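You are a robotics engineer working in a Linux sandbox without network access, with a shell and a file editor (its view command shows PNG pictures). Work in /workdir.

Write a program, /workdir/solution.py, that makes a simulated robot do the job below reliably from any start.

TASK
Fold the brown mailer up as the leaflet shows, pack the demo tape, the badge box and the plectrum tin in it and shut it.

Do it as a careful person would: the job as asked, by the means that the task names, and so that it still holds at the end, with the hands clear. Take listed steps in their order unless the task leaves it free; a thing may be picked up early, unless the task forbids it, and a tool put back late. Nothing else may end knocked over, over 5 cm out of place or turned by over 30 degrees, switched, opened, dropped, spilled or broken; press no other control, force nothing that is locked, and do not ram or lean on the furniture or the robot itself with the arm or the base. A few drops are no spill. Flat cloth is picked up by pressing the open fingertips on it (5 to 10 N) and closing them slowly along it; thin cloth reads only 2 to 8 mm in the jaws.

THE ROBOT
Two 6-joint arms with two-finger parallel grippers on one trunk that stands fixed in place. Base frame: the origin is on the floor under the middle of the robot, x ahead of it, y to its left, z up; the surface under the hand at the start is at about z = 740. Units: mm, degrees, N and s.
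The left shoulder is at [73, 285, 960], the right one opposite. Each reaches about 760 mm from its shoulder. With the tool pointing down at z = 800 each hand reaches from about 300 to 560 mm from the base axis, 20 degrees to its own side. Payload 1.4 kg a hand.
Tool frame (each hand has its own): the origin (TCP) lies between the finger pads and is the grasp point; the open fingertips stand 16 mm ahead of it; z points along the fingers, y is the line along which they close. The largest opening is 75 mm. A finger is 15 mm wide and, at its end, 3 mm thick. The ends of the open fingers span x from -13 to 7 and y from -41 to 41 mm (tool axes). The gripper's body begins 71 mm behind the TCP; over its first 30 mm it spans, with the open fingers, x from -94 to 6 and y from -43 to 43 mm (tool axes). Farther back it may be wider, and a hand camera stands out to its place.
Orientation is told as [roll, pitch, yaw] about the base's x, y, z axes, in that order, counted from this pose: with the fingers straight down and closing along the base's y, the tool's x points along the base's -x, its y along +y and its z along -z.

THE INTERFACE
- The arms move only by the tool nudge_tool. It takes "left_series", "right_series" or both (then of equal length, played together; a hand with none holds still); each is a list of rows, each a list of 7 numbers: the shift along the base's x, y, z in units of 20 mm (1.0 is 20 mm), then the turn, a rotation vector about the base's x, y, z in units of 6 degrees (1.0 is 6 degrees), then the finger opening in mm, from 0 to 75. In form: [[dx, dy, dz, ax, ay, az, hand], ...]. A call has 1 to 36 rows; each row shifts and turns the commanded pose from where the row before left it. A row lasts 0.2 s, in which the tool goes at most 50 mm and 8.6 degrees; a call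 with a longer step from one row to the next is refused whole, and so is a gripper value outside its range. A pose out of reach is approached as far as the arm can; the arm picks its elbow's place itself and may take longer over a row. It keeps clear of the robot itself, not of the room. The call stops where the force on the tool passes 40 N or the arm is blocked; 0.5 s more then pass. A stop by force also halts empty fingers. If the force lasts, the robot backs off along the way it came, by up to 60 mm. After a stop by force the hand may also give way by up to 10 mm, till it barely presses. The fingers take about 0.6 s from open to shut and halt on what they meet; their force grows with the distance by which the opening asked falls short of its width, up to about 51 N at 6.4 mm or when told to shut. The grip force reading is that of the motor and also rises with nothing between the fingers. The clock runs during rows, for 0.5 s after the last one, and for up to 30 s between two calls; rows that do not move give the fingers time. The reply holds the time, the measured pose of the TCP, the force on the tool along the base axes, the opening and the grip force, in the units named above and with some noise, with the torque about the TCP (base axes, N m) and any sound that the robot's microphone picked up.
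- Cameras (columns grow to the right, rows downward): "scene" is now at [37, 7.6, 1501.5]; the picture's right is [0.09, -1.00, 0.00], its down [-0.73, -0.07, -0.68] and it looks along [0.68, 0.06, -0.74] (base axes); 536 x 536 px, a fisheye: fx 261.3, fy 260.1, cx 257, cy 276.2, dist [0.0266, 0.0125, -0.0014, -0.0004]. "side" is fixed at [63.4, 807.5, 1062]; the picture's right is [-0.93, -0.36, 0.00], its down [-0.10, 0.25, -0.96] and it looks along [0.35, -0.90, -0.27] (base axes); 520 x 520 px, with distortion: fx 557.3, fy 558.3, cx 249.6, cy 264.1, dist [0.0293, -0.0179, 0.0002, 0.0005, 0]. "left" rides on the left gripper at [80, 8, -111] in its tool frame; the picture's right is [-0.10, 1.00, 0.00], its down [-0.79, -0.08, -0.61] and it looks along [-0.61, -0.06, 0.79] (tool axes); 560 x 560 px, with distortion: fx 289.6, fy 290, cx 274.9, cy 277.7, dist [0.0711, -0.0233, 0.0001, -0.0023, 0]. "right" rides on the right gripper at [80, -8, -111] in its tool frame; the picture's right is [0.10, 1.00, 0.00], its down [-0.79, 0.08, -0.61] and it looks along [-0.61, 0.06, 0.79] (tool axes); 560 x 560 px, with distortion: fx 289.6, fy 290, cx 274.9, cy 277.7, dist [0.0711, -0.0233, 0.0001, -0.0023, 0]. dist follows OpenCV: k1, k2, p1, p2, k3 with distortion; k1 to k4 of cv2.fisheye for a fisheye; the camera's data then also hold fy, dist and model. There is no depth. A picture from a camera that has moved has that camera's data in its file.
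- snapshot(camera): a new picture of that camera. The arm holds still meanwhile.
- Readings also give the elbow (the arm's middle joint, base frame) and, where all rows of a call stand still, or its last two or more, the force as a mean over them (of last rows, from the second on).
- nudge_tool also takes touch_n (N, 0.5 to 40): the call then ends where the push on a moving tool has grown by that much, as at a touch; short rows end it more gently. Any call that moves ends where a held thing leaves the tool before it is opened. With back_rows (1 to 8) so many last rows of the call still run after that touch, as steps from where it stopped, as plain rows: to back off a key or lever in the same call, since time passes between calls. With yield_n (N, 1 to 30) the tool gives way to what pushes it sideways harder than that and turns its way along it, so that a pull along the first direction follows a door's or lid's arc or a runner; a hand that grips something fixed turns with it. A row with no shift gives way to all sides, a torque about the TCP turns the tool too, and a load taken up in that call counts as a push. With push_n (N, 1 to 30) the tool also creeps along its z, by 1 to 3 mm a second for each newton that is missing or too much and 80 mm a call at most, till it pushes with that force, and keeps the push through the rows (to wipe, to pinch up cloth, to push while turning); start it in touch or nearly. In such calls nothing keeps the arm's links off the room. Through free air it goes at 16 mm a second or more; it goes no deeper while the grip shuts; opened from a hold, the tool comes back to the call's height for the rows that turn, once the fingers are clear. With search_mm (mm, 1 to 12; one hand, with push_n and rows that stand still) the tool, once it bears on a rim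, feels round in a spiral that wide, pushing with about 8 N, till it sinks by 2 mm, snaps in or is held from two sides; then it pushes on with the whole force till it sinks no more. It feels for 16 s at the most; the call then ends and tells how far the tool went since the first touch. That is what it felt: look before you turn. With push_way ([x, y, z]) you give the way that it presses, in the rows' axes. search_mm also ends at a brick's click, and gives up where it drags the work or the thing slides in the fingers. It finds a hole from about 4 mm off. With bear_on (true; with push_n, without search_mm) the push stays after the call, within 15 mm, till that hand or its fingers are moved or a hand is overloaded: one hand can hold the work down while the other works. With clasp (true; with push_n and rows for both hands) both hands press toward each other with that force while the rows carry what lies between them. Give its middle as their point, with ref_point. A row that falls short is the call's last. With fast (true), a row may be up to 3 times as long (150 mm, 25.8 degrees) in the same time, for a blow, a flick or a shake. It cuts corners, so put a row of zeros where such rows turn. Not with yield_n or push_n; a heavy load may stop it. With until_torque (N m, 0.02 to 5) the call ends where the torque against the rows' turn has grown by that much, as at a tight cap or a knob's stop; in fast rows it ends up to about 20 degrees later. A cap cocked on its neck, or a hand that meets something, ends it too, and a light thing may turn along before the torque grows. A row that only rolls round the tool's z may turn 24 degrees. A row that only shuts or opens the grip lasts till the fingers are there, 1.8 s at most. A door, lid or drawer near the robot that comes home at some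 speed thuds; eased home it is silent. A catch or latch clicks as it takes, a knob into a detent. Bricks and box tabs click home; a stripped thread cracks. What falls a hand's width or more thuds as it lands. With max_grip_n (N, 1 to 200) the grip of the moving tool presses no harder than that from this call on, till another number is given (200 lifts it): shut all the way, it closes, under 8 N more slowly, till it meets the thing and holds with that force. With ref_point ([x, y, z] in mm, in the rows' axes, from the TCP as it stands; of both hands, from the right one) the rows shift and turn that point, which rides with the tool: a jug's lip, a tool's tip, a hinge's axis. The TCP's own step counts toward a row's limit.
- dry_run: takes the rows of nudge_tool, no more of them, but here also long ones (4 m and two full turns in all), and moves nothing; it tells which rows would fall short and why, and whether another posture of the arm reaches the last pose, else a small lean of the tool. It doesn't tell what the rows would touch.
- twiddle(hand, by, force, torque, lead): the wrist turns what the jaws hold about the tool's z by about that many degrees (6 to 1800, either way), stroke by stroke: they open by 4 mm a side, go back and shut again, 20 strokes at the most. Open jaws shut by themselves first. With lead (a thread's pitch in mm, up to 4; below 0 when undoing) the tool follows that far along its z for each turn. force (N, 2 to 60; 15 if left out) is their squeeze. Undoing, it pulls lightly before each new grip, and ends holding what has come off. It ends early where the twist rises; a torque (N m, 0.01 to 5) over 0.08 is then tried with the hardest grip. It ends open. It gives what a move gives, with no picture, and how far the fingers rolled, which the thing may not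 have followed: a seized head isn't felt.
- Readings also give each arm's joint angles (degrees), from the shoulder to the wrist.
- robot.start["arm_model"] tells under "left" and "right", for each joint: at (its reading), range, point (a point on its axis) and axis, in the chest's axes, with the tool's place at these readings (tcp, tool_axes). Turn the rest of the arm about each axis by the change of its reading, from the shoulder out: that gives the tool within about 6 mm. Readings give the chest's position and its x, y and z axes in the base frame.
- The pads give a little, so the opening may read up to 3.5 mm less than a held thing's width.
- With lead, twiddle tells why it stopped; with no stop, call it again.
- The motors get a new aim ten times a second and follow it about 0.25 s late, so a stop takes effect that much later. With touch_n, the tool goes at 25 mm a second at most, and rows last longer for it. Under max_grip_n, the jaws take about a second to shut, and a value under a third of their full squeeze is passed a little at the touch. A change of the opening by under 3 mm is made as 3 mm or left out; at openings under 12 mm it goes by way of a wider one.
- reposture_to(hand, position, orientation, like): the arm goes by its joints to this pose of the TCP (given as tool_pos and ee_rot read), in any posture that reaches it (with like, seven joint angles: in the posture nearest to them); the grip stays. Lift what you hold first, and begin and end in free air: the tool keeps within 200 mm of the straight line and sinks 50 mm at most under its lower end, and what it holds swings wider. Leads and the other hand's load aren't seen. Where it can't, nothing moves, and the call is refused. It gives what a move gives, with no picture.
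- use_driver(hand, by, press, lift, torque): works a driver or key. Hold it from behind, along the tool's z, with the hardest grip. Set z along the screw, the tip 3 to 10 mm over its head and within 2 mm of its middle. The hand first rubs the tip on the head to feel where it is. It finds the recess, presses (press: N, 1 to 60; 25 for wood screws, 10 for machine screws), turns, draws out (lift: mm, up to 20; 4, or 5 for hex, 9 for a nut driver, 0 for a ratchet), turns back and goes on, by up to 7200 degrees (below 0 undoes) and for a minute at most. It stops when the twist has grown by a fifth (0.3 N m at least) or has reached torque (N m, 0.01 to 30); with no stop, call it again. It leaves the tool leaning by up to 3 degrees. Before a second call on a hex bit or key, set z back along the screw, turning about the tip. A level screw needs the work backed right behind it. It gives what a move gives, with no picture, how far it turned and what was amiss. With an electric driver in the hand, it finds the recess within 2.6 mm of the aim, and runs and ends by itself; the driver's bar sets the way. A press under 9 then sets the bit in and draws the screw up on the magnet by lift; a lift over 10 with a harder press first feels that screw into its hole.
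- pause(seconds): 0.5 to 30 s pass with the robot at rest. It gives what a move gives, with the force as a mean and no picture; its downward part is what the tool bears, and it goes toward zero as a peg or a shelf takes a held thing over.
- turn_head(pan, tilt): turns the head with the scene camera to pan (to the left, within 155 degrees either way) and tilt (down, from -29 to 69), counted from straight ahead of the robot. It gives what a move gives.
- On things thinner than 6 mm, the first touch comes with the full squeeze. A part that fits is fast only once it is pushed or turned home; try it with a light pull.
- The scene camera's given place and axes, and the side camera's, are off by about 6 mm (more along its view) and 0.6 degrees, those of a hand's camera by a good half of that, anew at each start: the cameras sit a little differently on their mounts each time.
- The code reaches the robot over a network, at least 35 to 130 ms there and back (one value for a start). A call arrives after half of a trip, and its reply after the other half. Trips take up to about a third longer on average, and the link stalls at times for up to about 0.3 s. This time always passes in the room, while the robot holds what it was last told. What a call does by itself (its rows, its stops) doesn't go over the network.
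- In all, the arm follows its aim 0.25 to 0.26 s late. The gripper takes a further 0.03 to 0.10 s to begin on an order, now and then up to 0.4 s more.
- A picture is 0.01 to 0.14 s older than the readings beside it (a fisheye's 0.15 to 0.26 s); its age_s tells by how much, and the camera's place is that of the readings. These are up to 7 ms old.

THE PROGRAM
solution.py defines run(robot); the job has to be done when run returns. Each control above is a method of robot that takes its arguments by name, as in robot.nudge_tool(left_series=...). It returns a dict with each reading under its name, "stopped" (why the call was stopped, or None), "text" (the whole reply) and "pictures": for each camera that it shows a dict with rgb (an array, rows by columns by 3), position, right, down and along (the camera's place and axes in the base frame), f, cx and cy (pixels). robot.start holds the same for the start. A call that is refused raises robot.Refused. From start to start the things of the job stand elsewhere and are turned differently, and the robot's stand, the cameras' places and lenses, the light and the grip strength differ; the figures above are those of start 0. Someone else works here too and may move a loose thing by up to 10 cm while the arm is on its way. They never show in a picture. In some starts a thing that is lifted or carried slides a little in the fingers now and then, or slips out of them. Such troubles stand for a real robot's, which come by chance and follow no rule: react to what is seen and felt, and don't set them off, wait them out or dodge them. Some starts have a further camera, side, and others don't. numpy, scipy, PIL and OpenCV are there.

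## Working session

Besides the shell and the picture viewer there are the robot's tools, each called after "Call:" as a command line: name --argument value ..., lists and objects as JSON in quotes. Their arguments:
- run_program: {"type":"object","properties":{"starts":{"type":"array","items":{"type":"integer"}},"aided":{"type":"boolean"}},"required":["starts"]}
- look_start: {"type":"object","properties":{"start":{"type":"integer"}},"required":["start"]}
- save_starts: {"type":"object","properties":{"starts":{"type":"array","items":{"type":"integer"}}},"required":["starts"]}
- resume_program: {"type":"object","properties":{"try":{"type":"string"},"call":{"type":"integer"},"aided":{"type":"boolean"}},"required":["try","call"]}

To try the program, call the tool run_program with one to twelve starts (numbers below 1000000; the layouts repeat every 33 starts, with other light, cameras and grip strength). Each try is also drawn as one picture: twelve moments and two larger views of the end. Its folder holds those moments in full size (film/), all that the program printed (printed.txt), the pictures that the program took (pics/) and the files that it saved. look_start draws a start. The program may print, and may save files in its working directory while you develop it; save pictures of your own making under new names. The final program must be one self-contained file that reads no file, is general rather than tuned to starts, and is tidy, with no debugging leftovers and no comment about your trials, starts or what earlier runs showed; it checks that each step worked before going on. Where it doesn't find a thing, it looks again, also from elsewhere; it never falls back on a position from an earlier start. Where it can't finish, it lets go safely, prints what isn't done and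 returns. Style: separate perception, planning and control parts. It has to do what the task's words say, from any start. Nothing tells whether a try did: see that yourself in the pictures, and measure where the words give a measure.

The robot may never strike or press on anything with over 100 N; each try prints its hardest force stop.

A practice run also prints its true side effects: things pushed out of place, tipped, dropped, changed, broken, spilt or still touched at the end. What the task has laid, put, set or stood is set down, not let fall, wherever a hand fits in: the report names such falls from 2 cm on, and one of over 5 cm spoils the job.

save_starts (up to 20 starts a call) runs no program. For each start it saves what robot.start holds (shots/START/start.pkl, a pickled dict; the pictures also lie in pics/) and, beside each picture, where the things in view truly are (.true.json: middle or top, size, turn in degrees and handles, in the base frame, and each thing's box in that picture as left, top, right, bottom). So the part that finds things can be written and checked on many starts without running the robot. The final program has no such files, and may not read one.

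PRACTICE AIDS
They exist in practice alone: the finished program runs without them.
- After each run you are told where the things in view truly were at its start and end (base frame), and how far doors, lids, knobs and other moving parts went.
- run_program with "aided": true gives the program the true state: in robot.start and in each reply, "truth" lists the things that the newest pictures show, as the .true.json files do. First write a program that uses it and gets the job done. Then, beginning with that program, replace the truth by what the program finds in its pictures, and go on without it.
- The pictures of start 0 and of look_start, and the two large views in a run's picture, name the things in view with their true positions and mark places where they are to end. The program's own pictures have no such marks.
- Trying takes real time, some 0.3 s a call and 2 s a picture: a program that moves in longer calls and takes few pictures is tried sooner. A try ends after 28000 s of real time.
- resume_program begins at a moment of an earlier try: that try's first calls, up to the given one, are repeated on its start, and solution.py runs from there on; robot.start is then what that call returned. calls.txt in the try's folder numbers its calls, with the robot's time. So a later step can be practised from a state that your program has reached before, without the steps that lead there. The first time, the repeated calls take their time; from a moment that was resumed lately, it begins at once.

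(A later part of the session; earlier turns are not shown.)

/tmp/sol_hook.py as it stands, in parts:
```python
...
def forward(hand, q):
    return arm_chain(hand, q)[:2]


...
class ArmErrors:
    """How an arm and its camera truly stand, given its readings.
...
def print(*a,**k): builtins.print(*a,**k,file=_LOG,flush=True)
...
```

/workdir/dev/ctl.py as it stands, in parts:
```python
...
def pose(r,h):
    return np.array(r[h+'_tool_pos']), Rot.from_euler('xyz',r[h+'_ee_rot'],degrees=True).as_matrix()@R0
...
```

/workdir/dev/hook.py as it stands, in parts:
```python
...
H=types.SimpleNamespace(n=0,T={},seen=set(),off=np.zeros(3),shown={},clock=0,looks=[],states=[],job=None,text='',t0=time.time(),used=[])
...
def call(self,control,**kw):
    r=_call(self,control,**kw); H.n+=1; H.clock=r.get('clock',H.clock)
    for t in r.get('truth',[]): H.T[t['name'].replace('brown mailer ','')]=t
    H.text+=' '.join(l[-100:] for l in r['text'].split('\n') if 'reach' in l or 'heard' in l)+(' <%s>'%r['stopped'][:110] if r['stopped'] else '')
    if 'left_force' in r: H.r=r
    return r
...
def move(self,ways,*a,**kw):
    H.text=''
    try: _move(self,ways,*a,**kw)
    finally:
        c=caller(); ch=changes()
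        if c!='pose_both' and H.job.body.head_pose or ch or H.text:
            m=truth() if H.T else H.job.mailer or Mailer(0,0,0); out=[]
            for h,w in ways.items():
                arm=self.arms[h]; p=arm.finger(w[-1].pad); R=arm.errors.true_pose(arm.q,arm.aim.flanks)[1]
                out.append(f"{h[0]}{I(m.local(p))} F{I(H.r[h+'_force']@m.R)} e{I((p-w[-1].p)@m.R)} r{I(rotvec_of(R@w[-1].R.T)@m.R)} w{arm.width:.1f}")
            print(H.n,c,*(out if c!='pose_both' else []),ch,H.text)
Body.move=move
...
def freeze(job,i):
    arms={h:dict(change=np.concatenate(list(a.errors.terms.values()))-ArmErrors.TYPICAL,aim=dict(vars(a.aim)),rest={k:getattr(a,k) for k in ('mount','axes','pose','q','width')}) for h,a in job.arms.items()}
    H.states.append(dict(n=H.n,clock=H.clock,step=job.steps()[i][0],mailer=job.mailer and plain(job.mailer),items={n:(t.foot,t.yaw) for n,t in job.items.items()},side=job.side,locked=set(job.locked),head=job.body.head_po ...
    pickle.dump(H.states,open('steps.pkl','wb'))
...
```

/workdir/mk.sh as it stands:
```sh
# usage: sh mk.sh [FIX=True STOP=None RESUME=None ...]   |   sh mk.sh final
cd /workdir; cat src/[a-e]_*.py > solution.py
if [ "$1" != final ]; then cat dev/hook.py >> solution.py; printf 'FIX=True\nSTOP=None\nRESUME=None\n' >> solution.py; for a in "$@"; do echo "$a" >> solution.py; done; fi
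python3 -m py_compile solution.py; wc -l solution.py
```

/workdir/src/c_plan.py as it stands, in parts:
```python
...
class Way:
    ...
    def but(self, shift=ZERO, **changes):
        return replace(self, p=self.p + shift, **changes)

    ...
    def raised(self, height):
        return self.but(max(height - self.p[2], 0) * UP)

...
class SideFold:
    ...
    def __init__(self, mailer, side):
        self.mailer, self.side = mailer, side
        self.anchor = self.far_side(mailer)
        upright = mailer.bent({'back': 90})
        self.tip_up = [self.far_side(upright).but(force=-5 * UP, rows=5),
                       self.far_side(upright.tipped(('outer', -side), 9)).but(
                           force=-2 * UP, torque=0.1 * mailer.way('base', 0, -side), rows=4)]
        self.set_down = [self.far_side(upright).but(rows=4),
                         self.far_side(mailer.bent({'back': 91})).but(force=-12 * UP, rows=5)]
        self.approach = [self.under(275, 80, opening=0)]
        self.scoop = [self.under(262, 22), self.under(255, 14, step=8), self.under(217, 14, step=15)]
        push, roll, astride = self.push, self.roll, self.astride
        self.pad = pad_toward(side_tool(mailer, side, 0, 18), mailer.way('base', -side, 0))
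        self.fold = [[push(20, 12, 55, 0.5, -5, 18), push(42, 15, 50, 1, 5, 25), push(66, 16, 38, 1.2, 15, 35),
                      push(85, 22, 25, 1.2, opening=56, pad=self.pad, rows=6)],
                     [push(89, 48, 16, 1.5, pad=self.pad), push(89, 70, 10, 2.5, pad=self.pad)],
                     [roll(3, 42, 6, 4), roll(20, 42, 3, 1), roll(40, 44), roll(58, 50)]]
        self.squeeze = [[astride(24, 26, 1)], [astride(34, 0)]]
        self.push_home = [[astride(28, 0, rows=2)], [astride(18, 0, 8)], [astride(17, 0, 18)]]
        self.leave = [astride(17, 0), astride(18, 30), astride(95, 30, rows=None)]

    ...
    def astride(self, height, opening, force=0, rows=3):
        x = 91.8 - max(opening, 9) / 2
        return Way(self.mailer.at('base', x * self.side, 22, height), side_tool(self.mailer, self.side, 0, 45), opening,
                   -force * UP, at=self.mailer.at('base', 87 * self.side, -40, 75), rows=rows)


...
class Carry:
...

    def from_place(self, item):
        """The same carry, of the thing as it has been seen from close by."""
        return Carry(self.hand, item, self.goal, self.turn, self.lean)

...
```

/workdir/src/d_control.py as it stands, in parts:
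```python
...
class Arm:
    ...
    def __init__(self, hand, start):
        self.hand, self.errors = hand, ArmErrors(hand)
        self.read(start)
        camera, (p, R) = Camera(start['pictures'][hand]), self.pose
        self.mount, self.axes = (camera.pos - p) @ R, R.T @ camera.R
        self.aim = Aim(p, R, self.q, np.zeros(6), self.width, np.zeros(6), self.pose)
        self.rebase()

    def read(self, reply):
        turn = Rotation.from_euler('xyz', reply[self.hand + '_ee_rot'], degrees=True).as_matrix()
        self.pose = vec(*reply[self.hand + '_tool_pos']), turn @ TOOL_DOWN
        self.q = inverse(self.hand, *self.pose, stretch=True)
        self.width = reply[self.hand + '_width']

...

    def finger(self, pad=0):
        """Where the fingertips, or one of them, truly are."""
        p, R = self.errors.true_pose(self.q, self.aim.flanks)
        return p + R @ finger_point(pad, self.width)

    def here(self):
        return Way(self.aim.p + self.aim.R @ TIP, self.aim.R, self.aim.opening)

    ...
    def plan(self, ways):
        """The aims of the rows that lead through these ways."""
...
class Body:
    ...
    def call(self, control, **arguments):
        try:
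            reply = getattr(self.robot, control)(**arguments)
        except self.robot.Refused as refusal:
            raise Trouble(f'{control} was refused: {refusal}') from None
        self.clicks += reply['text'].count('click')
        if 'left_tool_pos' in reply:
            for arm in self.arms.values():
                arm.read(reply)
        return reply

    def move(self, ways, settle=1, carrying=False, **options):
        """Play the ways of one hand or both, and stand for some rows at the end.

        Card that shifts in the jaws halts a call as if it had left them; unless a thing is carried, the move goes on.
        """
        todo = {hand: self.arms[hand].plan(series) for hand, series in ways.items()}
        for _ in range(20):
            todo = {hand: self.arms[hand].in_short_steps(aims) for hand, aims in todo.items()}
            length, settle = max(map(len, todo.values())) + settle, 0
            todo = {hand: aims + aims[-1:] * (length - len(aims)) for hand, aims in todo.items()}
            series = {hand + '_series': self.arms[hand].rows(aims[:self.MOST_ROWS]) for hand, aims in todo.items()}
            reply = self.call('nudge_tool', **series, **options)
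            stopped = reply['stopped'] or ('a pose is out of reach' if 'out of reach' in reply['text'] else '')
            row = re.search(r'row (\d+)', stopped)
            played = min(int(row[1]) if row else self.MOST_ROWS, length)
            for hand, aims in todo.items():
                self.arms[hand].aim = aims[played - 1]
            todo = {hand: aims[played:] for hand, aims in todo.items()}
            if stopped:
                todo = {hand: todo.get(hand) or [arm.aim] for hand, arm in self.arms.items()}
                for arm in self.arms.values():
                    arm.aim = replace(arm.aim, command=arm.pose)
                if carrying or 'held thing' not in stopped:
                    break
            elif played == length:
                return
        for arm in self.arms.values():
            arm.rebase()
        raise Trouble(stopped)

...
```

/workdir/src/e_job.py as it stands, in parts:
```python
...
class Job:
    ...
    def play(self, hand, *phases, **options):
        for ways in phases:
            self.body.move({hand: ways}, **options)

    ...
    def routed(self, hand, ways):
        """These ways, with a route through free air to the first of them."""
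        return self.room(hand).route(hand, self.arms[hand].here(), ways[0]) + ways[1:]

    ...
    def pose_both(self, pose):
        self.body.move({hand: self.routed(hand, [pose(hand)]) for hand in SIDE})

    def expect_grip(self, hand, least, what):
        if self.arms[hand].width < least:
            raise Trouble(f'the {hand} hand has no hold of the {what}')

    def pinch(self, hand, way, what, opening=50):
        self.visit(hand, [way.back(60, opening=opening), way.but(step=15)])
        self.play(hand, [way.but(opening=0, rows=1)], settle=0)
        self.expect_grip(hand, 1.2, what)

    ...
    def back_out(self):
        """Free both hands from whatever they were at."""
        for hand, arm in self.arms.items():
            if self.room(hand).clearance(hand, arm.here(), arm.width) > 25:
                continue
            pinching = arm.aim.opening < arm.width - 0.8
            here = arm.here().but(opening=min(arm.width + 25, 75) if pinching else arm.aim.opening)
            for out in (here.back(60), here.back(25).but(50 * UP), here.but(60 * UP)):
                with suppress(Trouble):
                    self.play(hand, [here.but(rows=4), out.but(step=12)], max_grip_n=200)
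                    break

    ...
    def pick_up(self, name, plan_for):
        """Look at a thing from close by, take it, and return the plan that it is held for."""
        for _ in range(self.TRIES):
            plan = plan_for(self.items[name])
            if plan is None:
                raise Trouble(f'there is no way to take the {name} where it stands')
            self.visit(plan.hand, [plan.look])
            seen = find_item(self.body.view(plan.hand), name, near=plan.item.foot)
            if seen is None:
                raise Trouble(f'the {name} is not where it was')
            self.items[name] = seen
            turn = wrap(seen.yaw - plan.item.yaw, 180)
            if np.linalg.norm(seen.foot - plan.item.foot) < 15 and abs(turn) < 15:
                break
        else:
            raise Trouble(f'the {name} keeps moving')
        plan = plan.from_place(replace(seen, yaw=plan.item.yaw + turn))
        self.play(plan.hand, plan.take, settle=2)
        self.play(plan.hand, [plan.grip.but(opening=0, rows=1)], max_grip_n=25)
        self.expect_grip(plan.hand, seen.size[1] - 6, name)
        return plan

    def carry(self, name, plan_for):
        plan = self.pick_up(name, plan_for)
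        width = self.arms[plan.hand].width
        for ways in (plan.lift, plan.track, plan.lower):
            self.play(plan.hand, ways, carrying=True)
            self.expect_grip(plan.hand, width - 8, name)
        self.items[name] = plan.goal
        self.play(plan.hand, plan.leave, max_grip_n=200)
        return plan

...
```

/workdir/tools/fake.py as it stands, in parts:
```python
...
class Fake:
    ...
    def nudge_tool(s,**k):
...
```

Call:
resume_program --try "070_start13" --call 109

```text
start 13: the program ran to its end; ended at 190 s after 3 calls; force stops 0; side effects: mo box is still touched; picture: runs/071_start13/film.png
truly, at the start (base frame, mm): brown mailer middle [408.0, 77.0, 741.0], turned 6.0 degrees; demo tape middle [469.0, 474.0, 775.0], turned -79.0 degrees; brown mailer inside top [408.0, 81.0, 743.0], turned 6.0 degrees; badge box middle [336.0, -187.0, 749.0], turned -54.0 degrees; plectrum tin middle [514.0, -131.0, 748.0], turned -92.0 degrees; brown mailer back wall middle [399.0, 170.0, 741.0], turned to -0.0 degrees (shut 90.0, open 0.0); brown mailer left back ear middle [287.0, 158.0, 741.0], turned to 0.0 degrees (shut 90.0, open 0.0); brown mailer lid middle [390.0, 261.0, 741.0], turned to -0.0 degrees (shut 90.0, open 0.0); brown mailer left lid wing middle [284.0, 250.0, 741.0], turned to 0.0 degrees (shut 90.0, open 0.0); brown mailer left outer wall middle [281.0, 65.0, 741.0], turned to -0.0 degrees (shut 90.0, open 0.0); brown mailer left front ear middle [305.0, -25.0, 741.0], turned to -0.0 degrees (shut 90.0, open 0.0); brown mailer right back ear middle [511.0, 179.0, 741.0], turned to 0.0 degrees (shut 90.0, open 0.0); brown mailer left wall top middle [241.0, 61.0, 741.0], turned to 0.0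 degrees (shut 90.0, open 0.0); brown mailer tuck flap middle [382.0, 348.0, 741.0], turned to -0.0 degrees (shut 90.0, open 0.0); brown mailer right lid wing middle [496.0, 271.0, 741.0], turned to 0.0 degrees (shut 90.0, open 0.0); brown mailer left inner wall middle [202.0, 57.0, 741.0], turned to 0.0 degrees (shut 90.0, open 0.0)
truly, at the end (base frame, mm): brown mailer middle [365.0, -98.0, 741.0], turned 1.0 degrees; demo tape middle [469.0, 474.0, 775.0], turned -79.0 degrees; brown mailer inside top [365.0, -94.0, 743.0], turned 1.0 degrees; badge box middle [329.0, -470.0, 749.0], turned 0.0 degrees; plectrum tin middle [530.0, -472.0, 748.0], turned -180.0 degrees; brown mailer front wall middle [367.0, -190.0, 749.0], turned to 12.6 degrees (shut 90.0, open 0.0); brown mailer back wall middle [364.0, -5.0, 742.0], turned to 0.0 degrees (shut 90.0, open 0.0); brown mailer left front ear middle [254.0, -191.0, 749.0], turned to 0.0 degrees (shut 90.0, open 0.0); brown mailer right outer wall middle [493.0, -95.0, 742.0], turned to 0.3 degrees (shut 90.0, open 0.0); brown mailer right back ear middle [476.0, -4.0, 742.0], turned to 0.0 degrees (shut 90.0, open 0.0); brown mailer right front ear middle [480.0, -186.0, 749.0], turned to 0.0 degrees (shut 90.0, open 0.0); brown mailer right wall top middle [533.0, -95.0, 742.0], turned to -0.0 degrees (shut 90.0, open 0.0); brown mailer left outer wall middle [238.0, -100.0, 742.0], turned to 0.1 degrees (shut 90.0, open 0.0); brown mailer left back ear middle [251.0, -8.0, 742.0], turned to 0.0 degrees (shut 90.0, open 0.0); brown mailer lid middle [362.0, 87.0, 742.0], turned to -0.0 degrees (shut 90.0, open 0.0); brown mailer right inner wall middle [572.0, -94.0, 742.0], turned to -0.0 degrees (shut 90.0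, open 0.0)
truly, parts that move: brown mailer back wall turns from 90 (shut) to 0 (open) degrees: -0 at the start, -0 to -0 on the way, 0 at the end; brown mailer left back ear turns from 90 (shut) to 0 (open) degrees: 0 at the start, 0 to 0 on the way, 0 at the end; brown mailer lid turns from 90 (shut) to 0 (open) degrees: -0 at the start, -0 to -0 on the way, -0 at the end; brown mailer left lid wing turns from 90 (shut) to 0 (open) degrees: 0 at the start, 0 to 0 on the way, 0 at the end; brown mailer left outer wall turns from 90 (shut) to 0 (open) degrees: -0 at the start, -0 to 0.1 on the way, 0.1 at the end; brown mailer left front ear turns from 90 (shut) to 0 (open) degrees: -0 at the start, -0 to -0 on the way, 0 at the end; brown mailer right back ear turns from 90 (shut) to 0 (open) degrees: 0 at the start, 0 to 0 on the way, 0 at the end; brown mailer left wall top turns from 90 (shut) to 0 (open) degrees: 0 at the start, 0 to 0 on the way, 0 at the end
clock: 186.3
left_tool_pos: [386.0, -80.7, 760.0]
left_ee_rot: [-41.9, -7.3, 3.6]
left_force: [0.2, -0.4, 0.5]
left_ft_torque: [-0.03, -0.02, -0.02]
left_width: 0.0
left_grip_force: 40.0
left_joint angles: [37.7, 49.7, 0.0, 100.2, -4.6, 63.9, 46.8]
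left_elbow: [235.3, 164.9, 1130.8]
right_tool_pos: [336.2, -251.2, 764.9]
right_ee_rot: [41.6, -2.4, 3.8]
right_force: [-0.6, -0.8, 0.0]
right_ft_torque: [-0.02, 0.0, 0.0]
right_width: 0.0
right_grip_force: 43.1
right_joint angles: [-10.3, 39.3, 0.0, 117.1, 33.6, 49.3, -18.7]
right_elbow: [244.0, -334.1, 1164.0]
right joints allow a turn about the tool's z of: [140.0, -100.0]
chest position: [-0.0, -0.1, 959.9]
chest axes: [[1.0, 0.0, 0.0], [0.0, 1.0, 0.0], [0.0, 0.0, 1.0]]
head pan, tilt: [-0.1, 61.9]
stopped in row 6 (right hand): the held thing left the tool; the commanded pose is now the measured one
None
 ('left_tool_pos', [386.3, -80.7, 760.1])
 ('left_ee_rot', [-41.8, -7.4, 3.6])
 ('left_force', [-0.6, -0.1, 1.5])
 ('left_mean force', [-0.43, 0.04, 0.81])
 ('left_ft_torque', [-0.03, -0.01, -0.02])
 ('left_grip_force', 39.7)
 ('right_tool_pos', [336.2, -251.2, 764.9])
 ('right_ee_rot', [41.6, -2.4, 3.8])
 ('right_force', [-0.4, 0.0, -0.2])
 ('right_mean force', [-0.07, -0.04, -0.05])
 ('right_ft_torque', [-0.01, 0.0, -0.01])
 ('right_grip_force', 42.8)
None
 ('left_tool_pos', [386.3, -80.7, 760.0])
 ('left_ee_rot', [-41.8, -7.4, 3.6])
 ('left_force', [-0.4, 0.6, 0.3])
 ('left_mean force', [-0.28, 0.45, 1.21])
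 ('left_ft_torque', [0.02, -0.01, -0.04])
 ('left_grip_force', 39.3)
 ('right_tool_pos', [336.2, -251.2, 764.9])
 ('right_ee_rot', [41.6, -2.4, 3.8])
 ('right_force', [-0.1, 0.2, -0.1])
 ('right_mean force', [-0.02, -0.08, -0.13])
 ('right_ft_torque', [-0.01, -0.01, 0.02])
 ('right_grip_force', 43.1)
None
 ('left_tool_pos', [386.3, -80.7, 760.0])
 ('left_ee_rot', [-41.8, -7.4, 3.6])
 ('left_force', [-0.9, 0.0, 1.2])
 ('left_mean force', [0.15, 0.59, 1.29])
 ('left_ft_torque', [-0.06, 0.01, -0.02])
 ('left_grip_force', 39.2)
 ('right_tool_pos', [336.2, -251.2, 764.9])
 ('right_ee_rot', [41.6, -2.4, 3.8])
 ('right_force', [0.4, 0.3, -0.1])
 ('right_mean force', [-0.14, 0.23, -0.03])
 ('right_ft_torque', [-0.01, 0.01, -0.01])
 ('right_grip_force', 43.4)
```

```bash
cd /workdir; cat > solution.py <<'E'
def run(robot):
    def show(r):
        print(r['stopped'], *[r[k] for k in r if k.startswith('left') and k.endswith(('tool_pos','_force','ee_rot')) and 'grip' not in k])
    show(robot.start)
    show(robot.nudge_tool(left_series=[[0,0,0.02,0,0,0,0]]*3))
    show(robot.nudge_tool(left_series=[[0,0,1,0,0,0,0]]*5+[[0]*7]*2))
    show(robot.nudge_tool(left_series=[[0,0,-1,0,0,0,0]]*4+[[0]*7]*2))
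    show(robot.nudge_tool(left_series=[[0,0,1,0,0,0,0]]*4+[[0]*7]*2))
E
```

```text
(no output)
```

Call:
resume_program --try "070_start13" --call 109

```text
start 13: the program ran to its end; ended at 193 s after 4 calls; force stops 0; side effects: none; picture: runs/072_start13/film.png
truly, at the start (base frame, mm): brown mailer middle [408.0, 77.0, 741.0], turned 6.0 degrees; demo tape middle [469.0, 474.0, 775.0], turned -79.0 degrees; brown mailer inside top [408.0, 81.0, 743.0], turned 6.0 degrees; badge box middle [336.0, -187.0, 749.0], turned -54.0 degrees; plectrum tin middle [514.0, -131.0, 748.0], turned -92.0 degrees; brown mailer back wall middle [399.0, 170.0, 741.0], turned to -0.0 degrees (shut 90.0, open 0.0); brown mailer left back ear middle [287.0, 158.0, 741.0], turned to 0.0 degrees (shut 90.0, open 0.0); brown mailer lid middle [390.0, 261.0, 741.0], turned to -0.0 degrees (shut 90.0, open 0.0); brown mailer left lid wing middle [284.0, 250.0, 741.0], turned to 0.0 degrees (shut 90.0, open 0.0); brown mailer left outer wall middle [281.0, 65.0, 741.0], turned to -0.0 degrees (shut 90.0, open 0.0); brown mailer left front ear middle [305.0, -25.0, 741.0], turned to -0.0 degrees (shut 90.0, open 0.0); brown mailer right back ear middle [511.0, 179.0, 741.0], turned to 0.0 degrees (shut 90.0, open 0.0); brown mailer left wall top middle [241.0, 61.0, 741.0], turned to 0.0 degrees (shut 90.0, open 0.0); brown mailer tuck flap middle [382.0, 348.0, 741.0], turned to -0.0 degrees (shut 90.0, open 0.0); brown mailer right lid wing middle [496.0, 271.0, 741.0], turned to 0.0 degrees (shut 90.0, open 0.0); brown mailer left inner wall middle [202.0, 57.0, 741.0], turned to 0.0 degrees (shut 90.0, open 0.0)
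truly, at the end (base frame, mm): brown mailer middle [365.0, -98.0, 741.0], turned 1.0 degrees; demo tape middle [469.0, 474.0, 775.0], turned -79.0 degrees; brown mailer inside top [365.0, -94.0, 743.0], turned 1.0 degrees; badge box middle [329.0, -470.0, 749.0], turned 0.0 degrees; plectrum tin middle [530.0, -472.0, 748.0], turned -180.0 degrees; brown mailer front wall middle [367.0, -190.0, 749.0], turned to 12.6 degrees (shut 90.0, open 0.0); brown mailer left front ear middle [254.0, -191.0, 749.0], turned to 0.0 degrees (shut 90.0, open 0.0); brown mailer back wall middle [363.0, -5.0, 742.0], turned to 0.0 degrees (shut 90.0, open 0.0); brown mailer right outer wall middle [493.0, -95.0, 742.0], turned to 0.3 degrees (shut 90.0, open 0.0); brown mailer right back ear middle [476.0, -4.0, 742.0], turned to 0.0 degrees (shut 90.0, open 0.0); brown mailer right front ear middle [480.0, -186.0, 749.0], turned to 0.0 degrees (shut 90.0, open 0.0); brown mailer left back ear middle [251.0, -8.0, 742.0], turned to 0.0 degrees (shut 90.0, open 0.0); brown mailer left outer wall middle [238.0, -100.0, 742.0], turned to 0.1 degrees (shut 90.0, open 0.0); brown mailer right wall top middle [533.0, -95.0, 742.0], turned to -0.0 degrees (shut 90.0, open 0.0); brown mailer lid middle [362.0, 87.0, 742.0], turned to -0.0 degrees (shut 90.0, open 0.0); brown mailer left wall top middle [198.0, -101.0, 742.0], turned to -0.0 degrees (shut 90.0, open 0.0)
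truly, parts that move: brown mailer back wall turns from 90 (shut) to 0 (open) degrees: -0 at the start, -0 to -0 on the way, 0 at the end; brown mailer left back ear turns from 90 (shut) to 0 (open) degrees: 0 at the start, 0 to 0 on the way, 0 at the end; brown mailer lid turns from 90 (shut) to 0 (open) degrees: -0 at the start, -0 to -0 on the way, -0 at the end; brown mailer left lid wing turns from 90 (shut) to 0 (open) degrees: 0 at the start, 0 to 0 on the way, 0 at the end; brown mailer left outer wall turns from 90 (shut) to 0 (open) degrees: -0 at the start, -0 to 0.1 on the way, 0.1 at the end; brown mailer left front ear turns from 90 (shut) to 0 (open) degrees: -0 at the start, -0 to -0 on the way, 0 at the end; brown mailer right back ear turns from 90 (shut) to 0 (open) degrees: 0 at the start, 0 to 0 on the way, 0 at the end; brown mailer left wall top turns from 90 (shut) to 0 (open) degrees: 0 at the start, 0 to 0 on the way, -0 at the end
stopped in row 6 (right hand): the held thing left the tool; the commanded pose is now the measured one [386.0, -80.7, 760.0] [-41.9, -7.3, 3.6] [0.2, -0.4, 0.5]
None [386.4, -80.6, 760.1] [-41.8, -7.4, 3.6] [-0.7, -0.3, 1.3]
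None [380.9, -73.8, 845.6] [-39.5, -5.9, 3.7] [-0.3, 0.4, -1.8]
None [385.5, -78.2, 781.4] [-40.6, -7.2, 3.9] [0.1, 0.4, 0.9]
None [380.1, -73.7, 845.1] [-39.4, -6.0, 3.7] [-0.2, 0.3, -1.0]
```

```bash
cd /workdir; python3 - <<'E'
import re
def sub(f,a,b,n=1):
    s=open(f).read(); assert s.count(a)>=1,(f,a); assert n==0 or s.count(a)==n,(f,a,s.count(a)); open(f,'w').write(s.replace(a,b))
d='src/d_control.py'
sub(d,"""        self.hand, self.errors = hand, ArmErrors(hand)
""","""        self.hand, self.errors, self.in_step = hand, ArmErrors(hand), True
""")
sub(d,'''    def finger(self, pad=0):''','''    def get_in_step(self):
        """A stop leaves the robot's command some mm off ours. How far shows at the end of a move through free air."""
        if not self.in_step:
            (p, R), (aimed_p, aimed_R), command = self.pose, forward(self.hand, self.aim.q), self.aim.command
            self.aim = replace(self.aim, command=(command[0] + p - aimed_p, R @ aimed_R.T @ command[1]))
            self.in_step = True

    def finger(self, pad=0):''')
sub(d,"""            reply = self.call('nudge_tool', **series, **options)
""","""            resting = {hand: arm.pose for hand, arm in self.arms.items() if hand not in todo}
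            reply = self.call('nudge_tool', **series, **options)
""")
sub(d,"""                for arm in self.arms.values():
                    arm.aim = replace(arm.aim, command=arm.pose)
""","""                for hand, arm in self.arms.items():
                    arm.aim, arm.in_step = replace(arm.aim, command=resting.get(hand, arm.pose)), False
""")
e='src/e_job.py'
sub(e,"""        self.body.move({hand: self.routed(hand, [pose(hand)]) for hand in SIDE})
""","""        routes = {hand: self.routed(hand, [pose(hand)]) for hand in SIDE}
        self.body.move(routes)
        for hand, route in routes.items():
            if len(route) > 4:
                self.arms[hand].get_in_step()
""")
sub(e,"self.play(hand, [way.but(opening=0, rows=1)], settle=0)","self.play(hand, [way.but(opening=0, rows=1)], settle=2)")
sub(e,"[plan.grip.but(opening=0, rows=1)], max_grip_n=25)","[plan.grip.but(opening=0, rows=1)], settle=9, max_grip_n=25)")
sub(e,"""        width = self.arms[plan.hand].width
        for ways in (plan.lift, plan.track, plan.lower):
            self.play(plan.hand, ways, carrying=True)
            self.expect_grip(plan.hand, width - 8, name)
""","""        arm = self.arms[plan.hand]
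        least = arm.width - 6
        try:
            for ways in (plan.lift, plan.track, plan.lower):
                self.play(plan.hand, ways, carrying=True)
                self.expect_grip(plan.hand, least, name)
        except Trouble:
            if arm.width > least:
                self.play(plan.hand, plan.way_back(arm.here()), carrying=True)
            raise
""")
c='src/c_plan.py'
sub(c,'''    def from_place(self, item):
        """The same carry''','''    def way_back(self, here):
        """From a place on the way to where the thing stood."""
        path = [*self.lift, *self.track]
        nearest = min(range(len(path)), key=lambda k: np.linalg.norm(path[k].p - here.p))
        return [here.raised(path[nearest].p[2]), *path[nearest::-1], self.grip.but(step=6)]

    def from_place(self, item):
        """The same carry''')
sub(c,"[astride(18, 0, 8)], [astride(17, 0, 18)]]","[astride(18, 0, 12)], [astride(17, 0, 24)]]")
h='dev/hook.py'
sub(h,"if c!='pose_both' and H.job.body.head_pose or ch or H.text:","big=any(np.linalg.norm(self.arms[h].finger(w[-1].pad)-w[-1].p)>4.5 for h,w in ways.items()) and H.job.body.head_pose\n        if c!='pose_both' and H.job.body.head_pose or ch or H.text or big:")
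sub(h,"*(out if c!='pose_both' else [])","*(out if c!='pose_both' or big else [])")
sub(h,"('mount','axes','pose','q','width')","('mount','axes','pose','q','width','in_step')")
E
sh mk.sh; python3 tools/fake.py 99 0 4 2>&1 | tail -5
```

```text
2272 solution.py
start 0 714
start 4 733
```

Call:
run_program --starts '[31,0,4,1,2,3]' --aided true

```text
start 31: the program ran to its end; ended at 164 s after 101 calls; force stops 0; side effects: demo tape was let fall 3 cm into its place; picture: runs/073_start31/film.png
truly, at the start (base frame, mm): brown mailer middle [425.0, -23.0, 741.0], turned -86.0 degrees; demo tape middle [535.0, 317.0, 775.0], turned -55.0 degrees; brown mailer inside top [429.0, -23.0, 743.0], turned -86.0 degrees; badge box middle [358.0, -341.0, 749.0], turned 90.0 degrees; plectrum tin middle [563.0, -209.0, 748.0], turned 96.0 degrees; brown mailer left front ear middle [326.0, 82.0, 741.0], turned to -0.0 degrees (shut 90.0, open 0.0); brown mailer left outer wall middle [416.0, 104.0, 741.0], turned to -0.0 degrees (shut 90.0, open 0.0); brown mailer left wall top middle [413.0, 144.0, 741.0], turned to 0.0 degrees (shut 90.0, open 0.0); brown mailer front wall middle [333.0, -30.0, 741.0], turned to -0.0 degrees (shut 90.0, open 0.0); brown mailer left inner wall middle [410.0, 183.0, 741.0], turned to 0.0 degrees (shut 90.0, open 0.0); brown mailer right front ear middle [342.0, -142.0, 741.0], turned to -0.0 degrees (shut 90.0, open 0.0); brown mailer right inner wall middle [441.0, -229.0, 741.0], turned to 0.0 degrees (shut 90.0, open 0.0); brown mailer right wall top middle [438.0, -190.0, 741.0], turned to 0.0 degrees (shut 90.0, open 0.0); brown mailer right outer wall middle [435.0, -150.0, 741.0], turned to -0.0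 degrees (shut 90.0, open 0.0); brown mailer left back ear middle [508.0, 96.0, 741.0], turned to 0.0 degrees (shut 90.0, open 0.0); brown mailer back wall middle [518.0, -16.0, 741.0], turned to -0.0 degrees (shut 90.0, open 0.0)
truly, at the end (base frame, mm): brown mailer middle [425.0, -23.0, 741.0], turned -86.0 degrees; demo tape middle [551.0, 330.0, 748.0], turned -55.0 degrees; brown mailer inside top [429.0, -23.0, 743.0], turned -86.0 degrees; badge box middle [371.0, -471.0, 749.0], turned -180.0 degrees; plectrum tin middle [563.0, -209.0, 748.0], turned 96.0 degrees; brown mailer right inner wall middle [441.0, -229.0, 741.0], turned to 0.0 degrees (shut 90.0, open 0.0); brown mailer left inner wall middle [410.0, 183.0, 741.0], turned to 0.0 degrees (shut 90.0, open 0.0); brown mailer right wall top middle [438.0, -190.0, 741.0], turned to 0.0 degrees (shut 90.0, open 0.0)
truly, parts that move: brown mailer left front ear turns from 90 (shut) to 0 (open) degrees: -0 at the start, -0 to -0 on the way, -0 at the end; brown mailer left outer wall turns from 90 (shut) to 0 (open) degrees: -0 at the start, -0 to -0 on the way, -0 at the end; brown mailer left wall top turns from 90 (shut) to 0 (open) degrees: 0 at the start, 0 to 0 on the way, 0 at the end; brown mailer front wall turns from 90 (shut) to 0 (open) degrees: -0 at the start, -0 to -0 on the way, -0 at the end; brown mailer left inner wall turns from 90 (shut) to 0 (open) degrees: 0 at the start, 0 to 0 on the way, 0 at the end; brown mailer right front ear turns from 90 (shut) to 0 (open) degrees: -0 at the start, -0 to -0 on the way, -0 at the end; brown mailer right inner wall turns from 90 (shut) to 0 (open) degrees: 0 at the start, 0 to 0 on the way, 0 at the end; brown mailer right wall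 top turns from 90 (shut) to 0 (open) degrees: 0 at the start, 0 to 0 on the way, 0 at the end

start 0: the program ran to its end; ended at 553 s after 286 calls; force stops 0; side effects: none; picture: runs/073_start0/film.png
truly, at the start (base frame, mm): brown mailer middle [351.0, -104.0, 741.0], turned -109.0 degrees; demo tape middle [315.0, 322.0, 775.0], turned -53.0 degrees; brown mailer inside top [354.0, -105.0, 743.0], turned -109.0 degrees; badge box middle [414.0, -403.0, 749.0], turned -108.0 degrees; plectrum tin middle [431.0, -503.0, 748.0], turned -37.0 degrees; brown mailer left front ear middle [300.0, 32.0, 741.0], turned to -0.0 degrees (shut 90.0, open 0.0); brown mailer front wall middle [263.0, -74.0, 741.0], turned to 0.0 degrees (shut 90.0, open 0.0); brown mailer left outer wall middle [392.0, 17.0, 741.0], turned to -0.0 degrees (shut 90.0, open 0.0); brown mailer left wall top middle [405.0, 54.0, 741.0], turned to 0.0 degrees (shut 90.0, open 0.0); brown mailer right inner wall middle [284.0, -299.0, 741.0], turned to 0.0 degrees (shut 90.0, open 0.0); brown mailer right wall top middle [296.0, -262.0, 741.0], turned to 0.0 degrees (shut 90.0, open 0.0); brown mailer left inner wall middle [417.0, 92.0, 741.0], turned to 0.0 degrees (shut 90.0, open 0.0); brown mailer right outer wall middle [309.0, -224.0, 741.0], turned to -0.0 degrees (shut 90.0, open 0.0); brown mailer right front ear middle [227.0, -181.0, 741.0], turned to -0.0 degrees (shut 90.0, open 0.0); brown mailer right back ear middle [401.0, -240.0, 741.0], turned to 0.0 degrees (shut 90.0, open 0.0); brown mailer left back ear middle [474.0, -27.0, 741.0], turned to 0.0 degrees (shut 90.0, open 0.0)
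truly, at the end (base frame, mm): brown mailer middle [370.0, -7.0, 741.0], turned -83.0 degrees; demo tape middle [330.0, 467.0, 775.0], turned -45.0 degrees; brown mailer inside top [374.0, -7.0, 743.0], turned -83.0 degrees; badge box middle [332.0, -466.0, 749.0], turned 0.0 degrees; plectrum tin middle [431.0, -503.0, 748.0], turned -37.0 degrees; brown mailer left wall top middle [351.0, 139.0, 792.0], turned to 37.6 degrees (shut 90.0, open 0.0); brown mailer left inner wall middle [355.0, 111.0, 816.0], turned to 65.9 degrees (shut 90.0, open 0.0); brown mailer right inner wall middle [396.0, -212.0, 742.0], turned to 0.4 degrees (shut 90.0, open 0.0); brown mailer left lid wing middle [477.0, 114.0, 837.0], turned to -0.9 degrees (shut 90.0, open 0.0); brown mailer right wall top middle [391.0, -173.0, 742.0], turned to -0.3 degrees (shut 90.0, open 0.0); brown mailer right lid wing middle [503.0, -98.0, 837.0], turned to -1.2 degrees (shut 90.0, open 0.0)
truly, parts that move: brown mailer left front ear turns from 90 (shut) to 0 (open) degrees: -0 at the start, -33.7 to 152.6 on the way, 84.4 at the end; brown mailer front wall turns from 90 (shut) to 0 (open) degrees: 0 at the start, 0 to 148.8 on the way, 85.4 at the end; brown mailer left outer wall turns from 90 (shut) to 0 (open) degrees: -0 at the start, -2.5 to 90.3 on the way, 40.1 at the end; brown mailer left wall top turns from 90 (shut) to 0 (open) degrees: 0 at the start, -0.6 to 67.2 on the way, 37.6 at the end; brown mailer right inner wall turns from 90 (shut) to 0 (open) degrees: 0 at the start, 0 to 1.5 on the way, 0.4 at the end; brown mailer right wall top turns from 90 (shut) to 0 (open) degrees: 0 at the start, -0.6 to 0.9 on the way, -0.3 at the end; brown mailer left inner wall turns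 from 90 (shut) to 0 (open) degrees: 0 at the start, 0 to 114.8 on the way, 65.9 at the end; brown mailer right outer wall turns from 90 (shut) to 0 (open) degrees: -0 at the start, -3.3 to 8.2 on the way, 0.2 at the end

start 4: the program ran to its end; ended at 590 s after 302 calls; force stops 0; side effects: none; picture: runs/073_start4/film.png
truly, at the start (base frame, mm): brown mailer middle [448.0, -73.0, 741.0], turned 111.0 degrees; demo tape middle [440.0, 376.0, 775.0], turned -56.0 degrees; brown mailer inside top [444.0, -74.0, 743.0], turned 111.0 degrees; badge box middle [223.0, -347.0, 749.0], turned 157.0 degrees; plectrum tin middle [409.0, -310.0, 748.0], turned -97.0 degrees; brown mailer left lid wing middle [314.0, -238.0, 741.0], turned to 0.0 degrees (shut 90.0, open 0.0); brown mailer left back ear middle [402.0, -211.0, 741.0], turned to 0.0 degrees (shut 90.0, open 0.0); brown mailer lid middle [275.0, -138.0, 741.0], turned to -0.0 degrees (shut 90.0, open 0.0); brown mailer tuck flap middle [193.0, -169.0, 741.0], turned to -0.0 degrees (shut 90.0, open 0.0); brown mailer right back ear middle [322.0, 0.0, 741.0], turned to 0.0 degrees (shut 90.0, open 0.0); brown mailer right lid wing middle [238.0, -38.0, 741.0], turned to 0.0 degrees (shut 90.0, open 0.0); brown mailer back wall middle [361.0, -106.0, 741.0], turned to -0.0 degrees (shut 90.0, open 0.0); brown mailer right inner wall middle [375.0, 120.0, 741.0], turned to 0.0 degrees (shut 90.0, open 0.0); brown mailer right wall top middle [389.0, 84.0, 741.0], turned to 0.0 degrees (shut 90.0, open 0.0); brown mailer right outer wall middle [403.0, 46.0, 741.0], turned to -0.0 degrees (shut 90.0, open 0.0); brown mailer left outer wall middle [493.0, -192.0, 741.0], turned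 to -0.0 degrees (shut 90.0, open 0.0)
truly, at the end (base frame, mm): brown mailer middle [367.0, -15.0, 741.0], turned -82.0 degrees; demo tape middle [451.0, 467.0, 775.0], turned -65.0 degrees; brown mailer inside top [371.0, -15.0, 743.0], turned -82.0 degrees; badge box middle [327.0, -472.0, 749.0], turned 180.0 degrees; plectrum tin middle [446.0, -472.0, 748.0], turned 0.0 degrees; brown mailer right inner wall middle [396.0, -220.0, 742.0], turned to 0.4 degrees (shut 90.0, open 0.0); brown mailer left wall top middle [346.0, 130.0, 793.0], turned to 39.0 degrees (shut 90.0, open 0.0); brown mailer left inner wall middle [351.0, 102.0, 817.0], turned to 64.8 degrees (shut 90.0, open 0.0); brown mailer left lid wing middle [472.0, 108.0, 836.0], turned to -1.5 degrees (shut 90.0, open 0.0); brown mailer right wall top middle [391.0, -181.0, 742.0], turned to -0.2 degrees (shut 90.0, open 0.0); brown mailer right front ear middle [346.0, -108.0, 779.0], turned to 87.1 degrees (shut 90.0, open 0.0); brown mailer right lid wing middle [502.0, -104.0, 836.0], turned to -1.2 degrees (shut 90.0, open 0.0)
truly, parts that move: brown mailer left lid wing turns from 90 (shut) to 0 (open) degrees: 0 at the start, -3.3 to 1.2 on the way, -1.5 at the end; brown mailer left back ear turns from 90 (shut) to 0 (open) degrees: 0 at the start, -11.1 to 151.2 on the way, 86.5 at the end; brown mailer lid turns from 90 (shut) to 0 (open) degrees: -0 at the start, -93.3 to 8.8 on the way, -52 at the end; brown mailer tuck flap turns from 90 (shut) to 0 (open) degrees: -0 at the start, -0.3 to -0 on the way, -0.3 at the end; brown mailer right back ear turns from 90 (shut) to 0 (open) degrees: 0 at the start, -28 to 150.4 on the way, 86 at the end; brown mailer right lid wing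 turns from 90 (shut) to 0 (open) degrees: 0 at the start, -2.6 to 0.1 on the way, -1.2 at the end; brown mailer back wall turns from 90 (shut) to 0 (open) degrees: -0 at the start, -0 to 148.5 on the way, 77.8 at the end; brown mailer right inner wall turns from 90 (shut) to 0 (open) degrees: 0 at the start, 0 to 2 on the way, 0.4 at the end

start 1: the program ran to its end; ended at 654 s after 341 calls; force stops 0; side effects: none; picture: runs/073_start1/film.png
truly, at the start (base frame, mm): brown mailer middle [424.0, 29.0, 741.0], turned 52.0 degrees; demo tape middle [439.0, 297.0, 775.0], turned -47.0 degrees; brown mailer inside top [421.0, 31.0, 743.0], turned 52.0 degrees; badge box middle [295.0, -312.0, 749.0], turned 138.0 degrees; plectrum tin middle [546.0, -347.0, 748.0], turned 52.0 degrees; brown mailer left inner wall middle [296.0, -134.0, 741.0], turned to 0.0 degrees (shut 90.0, open 0.0); brown mailer left wall top middle [320.0, -103.0, 741.0], turned to 0.0 degrees (shut 90.0, open 0.0); brown mailer left front ear middle [426.0, -117.0, 741.0], turned to -0.0 degrees (shut 90.0, open 0.0); brown mailer left outer wall middle [345.0, -72.0, 741.0], turned to -0.0 degrees (shut 90.0, open 0.0); brown mailer left back ear middle [282.0, -3.0, 741.0], turned to 0.0 degrees (shut 90.0, open 0.0); brown mailer right lid wing middle [346.0, 226.0, 741.0], turned to 0.0 degrees (shut 90.0, open 0.0); brown mailer front wall middle [497.0, -29.0, 741.0], turned to 0.0 degrees (shut 90.0, open 0.0); brown mailer tuck flap middle [211.0, 197.0, 741.0], turned to -0.0 degrees (shut 90.0, open 0.0); brown mailer left lid wing middle [214.0, 59.0, 741.0], turned to 0.0 degrees (shut 90.0, open 0.0); brown mailer back wall middle [351.0,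 86.0, 741.0], turned to -0.0 degrees (shut 90.0, open 0.0); brown mailer lid middle [279.0, 143.0, 741.0], turned to -0.0 degrees (shut 90.0, open 0.0)
truly, at the end (base frame, mm): brown mailer middle [381.0, -4.0, 741.0], turned -92.0 degrees; demo tape middle [451.0, 467.0, 775.0], turned -65.0 degrees; brown mailer inside top [385.0, -5.0, 743.0], turned -92.0 degrees; badge box middle [330.0, -471.0, 749.0], turned -180.0 degrees; plectrum tin middle [527.0, -472.0, 748.0], turned 0.0 degrees; brown mailer left wall top middle [385.0, 135.0, 800.0], turned to 36.0 degrees (shut 90.0, open 0.0); brown mailer left inner wall middle [384.0, 104.0, 820.0], turned to 66.5 degrees (shut 90.0, open 0.0); brown mailer right inner wall middle [375.0, -211.0, 742.0], turned to 0.4 degrees (shut 90.0, open 0.0); brown mailer right lid wing middle [497.0, -115.0, 840.0], turned to -1.2 degrees (shut 90.0, open 0.0); brown mailer right wall top middle [376.0, -172.0, 742.0], turned to -0.3 degrees (shut 90.0, open 0.0); brown mailer left lid wing middle [504.0, 99.0, 840.0], turned to -1.3 degrees (shut 90.0, open 0.0)
truly, parts that move: brown mailer left inner wall turns from 90 (shut) to 0 (open) degrees: 0 at the start, 0 to 116.7 on the way, 66.5 at the end; brown mailer left wall top turns from 90 (shut) to 0 (open) degrees: 0 at the start, -0.4 to 66.1 on the way, 36 at the end; brown mailer left front ear turns from 90 (shut) to 0 (open) degrees: -0 at the start, -9.7 to 151.5 on the way, 86.8 at the end; brown mailer left outer wall turns from 90 (shut) to 0 (open) degrees: -0 at the start, -3.5 to 90.3 on the way, 48.6 at the end; brown mailer left back ear turns from 90 (shut) to 0 (open) degrees: 0 at the start, -25.3 to 151.7 on the way, 86.8 at the end;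 brown mailer right lid wing turns from 90 (shut) to 0 (open) degrees: 0 at the start, -1.7 to 1.2 on the way, -1.2 at the end; brown mailer front wall turns from 90 (shut) to 0 (open) degrees: 0 at the start, 0 to 139.3 on the way, 80.9 at the end; brown mailer tuck flap turns from 90 (shut) to 0 (open) degrees: -0 at the start, -0 to 0.1 on the way, 0.1 at the end

start 2: the program ran to its end; ended at 269 s after 157 calls; force stops 0; side effects: none; picture: runs/073_start2/film.png
truly, at the start (base frame, mm): brown mailer middle [305.0, -168.0, 741.0], turned -119.0 degrees; demo tape middle [292.0, 231.0, 775.0], turned -52.0 degrees; brown mailer inside top [308.0, -170.0, 743.0], turned -119.0 degrees; badge box middle [287.0, -526.0, 749.0], turned 32.0 degrees; plectrum tin middle [479.0, -536.0, 748.0], turned 40.0 degrees; brown mailer left front ear middle [279.0, -25.0, 741.0], turned to -0.0 degrees (shut 90.0, open 0.0); brown mailer left outer wall middle [367.0, -57.0, 741.0], turned to -0.0 degrees (shut 90.0, open 0.0); brown mailer left wall top middle [386.0, -22.0, 741.0], turned to 0.0 degrees (shut 90.0, open 0.0); brown mailer left inner wall middle [405.0, 12.0, 741.0], turned to 0.0 degrees (shut 90.0, open 0.0); brown mailer front wall middle [224.0, -123.0, 741.0], turned to -0.0 degrees (shut 90.0, open 0.0); brown mailer right back ear middle [330.0, -311.0, 741.0], turned to 0.0 degrees (shut 90.0, open 0.0); brown mailer right wall top middle [223.0, -314.0, 741.0], turned to 0.0 degrees (shut 90.0, open 0.0); brown mailer right outer wall middle [242.0, -280.0, 741.0], turned to -0.0 degrees (shut 90.0, open 0.0); brown mailer right inner wall middle [204.0, -349.0, 741.0], turned to 0.0 degrees (shut 90.0, open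 0.0); brown mailer left back ear middle [439.0, -114.0, 741.0], turned to 0.0 degrees (shut 90.0, open 0.0); brown mailer right lid wing middle [413.0, -351.0, 741.0], turned to 0.0 degrees (shut 90.0, open 0.0)
truly, at the end (base frame, mm): brown mailer middle [305.0, -168.0, 741.0], turned -119.0 degrees; demo tape middle [308.0, 194.0, 775.0], turned -54.0 degrees; brown mailer inside top [308.0, -170.0, 743.0], turned -119.0 degrees; badge box middle [287.0, -526.0, 749.0], turned 32.0 degrees; plectrum tin middle [479.0, -536.0, 748.0], turned 40.0 degrees; brown mailer right back ear middle [330.0, -311.0, 741.0], turned to 0.0 degrees (shut 90.0, open 0.0); brown mailer right lid wing middle [413.0, -351.0, 741.0], turned to 0.0 degrees (shut 90.0, open 0.0); brown mailer right inner wall middle [204.0, -349.0, 741.0], turned to 0.0 degrees (shut 90.0, open 0.0); brown mailer right wall top middle [223.0, -314.0, 741.0], turned to 0.0 degrees (shut 90.0, open 0.0); brown mailer right outer wall middle [242.0, -280.0, 741.0], turned to -0.0 degrees (shut 90.0, open 0.0); brown mailer back wall middle [386.0, -214.0, 741.0], turned to -0.0 degrees (shut 90.0, open 0.0); brown mailer lid middle [466.0, -258.0, 741.0], turned to -0.0 degrees (shut 90.0, open 0.0); brown mailer right front ear middle [170.0, -222.0, 741.0], turned to -0.0 degrees (shut 90.0, open 0.0); brown mailer tuck flap middle [542.0, -301.0, 741.0], turned to -0.0 degrees (shut 90.0, open 0.0)
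truly, parts that move: brown mailer left front ear turns from 90 (shut) to 0 (open) degrees: -0 at the start, -0 to -0 on the way, -0 at the end; brown mailer left outer wall turns from 90 (shut) to 0 (open) degrees: -0 at the start, -0 to -0 on the way, -0 at the end; brown mailer left wall top turns from 90 (shut) to 0 (open) degrees: 0 at the start, 0 to 0 on the way, 0 at the end; brown mailer left inner wall turns from 90 (shut) to 0 (open) degrees: 0 at the start, 0 to 0 on the way, 0 at the end; brown mailer front wall turns from 90 (shut) to 0 (open) degrees: -0 at the start, -0 to -0 on the way, -0 at the end; brown mailer right back ear turns from 90 (shut) to 0 (open) degrees: 0 at the start, 0 to 0 on the way, 0 at the end; brown mailer right wall top turns from 90 (shut) to 0 (open) degrees: 0 at the start, 0 to 0 on the way, 0 at the end; brown mailer right outer wall turns from 90 (shut) to 0 (open) degrees: -0 at the start, -0 to -0 on the way, -0 at the end

start 3: the program ran to its end; ended at 290 s after 175 calls; force stops 0; side effects: none; picture: runs/073_start3/film.png
truly, at the start (base frame, mm): brown mailer middle [338.0, -43.0, 741.0], turned -92.0 degrees; demo tape middle [496.0, 245.0, 775.0], turned -115.0 degrees; brown mailer inside top [342.0, -43.0, 743.0], turned -92.0 degrees; badge box middle [417.0, -446.0, 749.0], turned 152.0 degrees; plectrum tin middle [428.0, -288.0, 748.0], turned 144.0 degrees; brown mailer right inner wall middle [330.0, -249.0, 741.0], turned to 0.0 degrees (shut 90.0, open 0.0); brown mailer left front ear middle [251.0, 73.0, 741.0], turned to -0.0 degrees (shut 90.0, open 0.0); brown mailer right wall top middle [331.0, -210.0, 741.0], turned to 0.0 degrees (shut 90.0, open 0.0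); brown mailer right outer wall middle [333.0, -170.0, 741.0], turned to -0.0 degrees (shut 90.0, open 0.0); brown mailer left outer wall middle [343.0, 85.0, 741.0], turned to -0.0 degrees (shut 90.0, open 0.0); brown mailer front wall middle [245.0, -39.0, 741.0], turned to -0.0 degrees (shut 90.0, open 0.0); brown mailer left wall top middle [345.0, 125.0, 741.0], turned to 0.0 degrees (shut 90.0, open 0.0); brown mailer right front ear middle [242.0, -152.0, 741.0], turned to -0.0 degrees (shut 90.0, open 0.0); brown mailer right back ear middle [425.0, -159.0, 741.0], turned to 0.0 degrees (shut 90.0, open 0.0); brown mailer left inner wall middle [346.0, 164.0, 741.0], turned to 0.0 degrees (shut 90.0, open 0.0); brown mailer left back ear middle [434.0, 66.0, 741.0], turned to 0.0 degrees (shut 90.0, open 0.0)
truly, at the end (base frame, mm): brown mailer middle [338.0, -43.0, 741.0], turned -92.0 degrees; demo tape middle [478.0, 243.0, 775.0], turned -117.0 degrees; brown mailer inside top [342.0, -43.0, 743.0], turned -92.0 degrees; badge box middle [411.0, -474.0, 749.0], turned 179.0 degrees; plectrum tin middle [533.0, -470.0, 748.0], turned 179.0 degrees; brown mailer right inner wall middle [330.0, -249.0, 741.0], turned to 0.0 degrees (shut 90.0, open 0.0); brown mailer right wall top middle [331.0, -210.0, 741.0], turned to 0.0 degrees (shut 90.0, open 0.0); brown mailer left inner wall middle [346.0, 164.0, 741.0], turned to 0.0 degrees (shut 90.0, open 0.0); brown mailer right outer wall middle [333.0, -170.0, 741.0], turned to -0.0 degrees (shut 90.0, open 0.0)
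truly, parts that move: brown mailer right inner wall turns from 90 (shut) to 0 (open) degrees: 0 at the start, 0 to 0 on the way, 0 at the end; brown mailer left front ear turns from 90 (shut) to 0 (open) degrees: -0 at the start, -0 to -0 on the way, -0 at the end; brown mailer right wall top turns from 90 (shut) to 0 (open) degrees: 0 at the start, 0 to 0 on the way, 0 at the end; brown mailer right outer wall turns from 90 (shut) to 0 (open) degrees: -0 at the start, -0 to -0 on the way, -0 at the end; brown mailer left outer wall turns from 90 (shut) to 0 (open) degrees: -0 at the start, -0 to -0 on the way, -0 at the end; brown mailer front wall turns from 90 (shut) to 0 (open) degrees: -0 at the start, -0 to -0 on the way, -0 at the end; brown mailer left wall top turns from 90 (shut) to 0 (open) degrees: 0 at the start, 0 to 0 on the way, 0 at the end; brown mailer right front ear turns from 90 (shut) to 0 (open) degrees: -0 at the start, -0 to -0 on the way, -0 at the end
```

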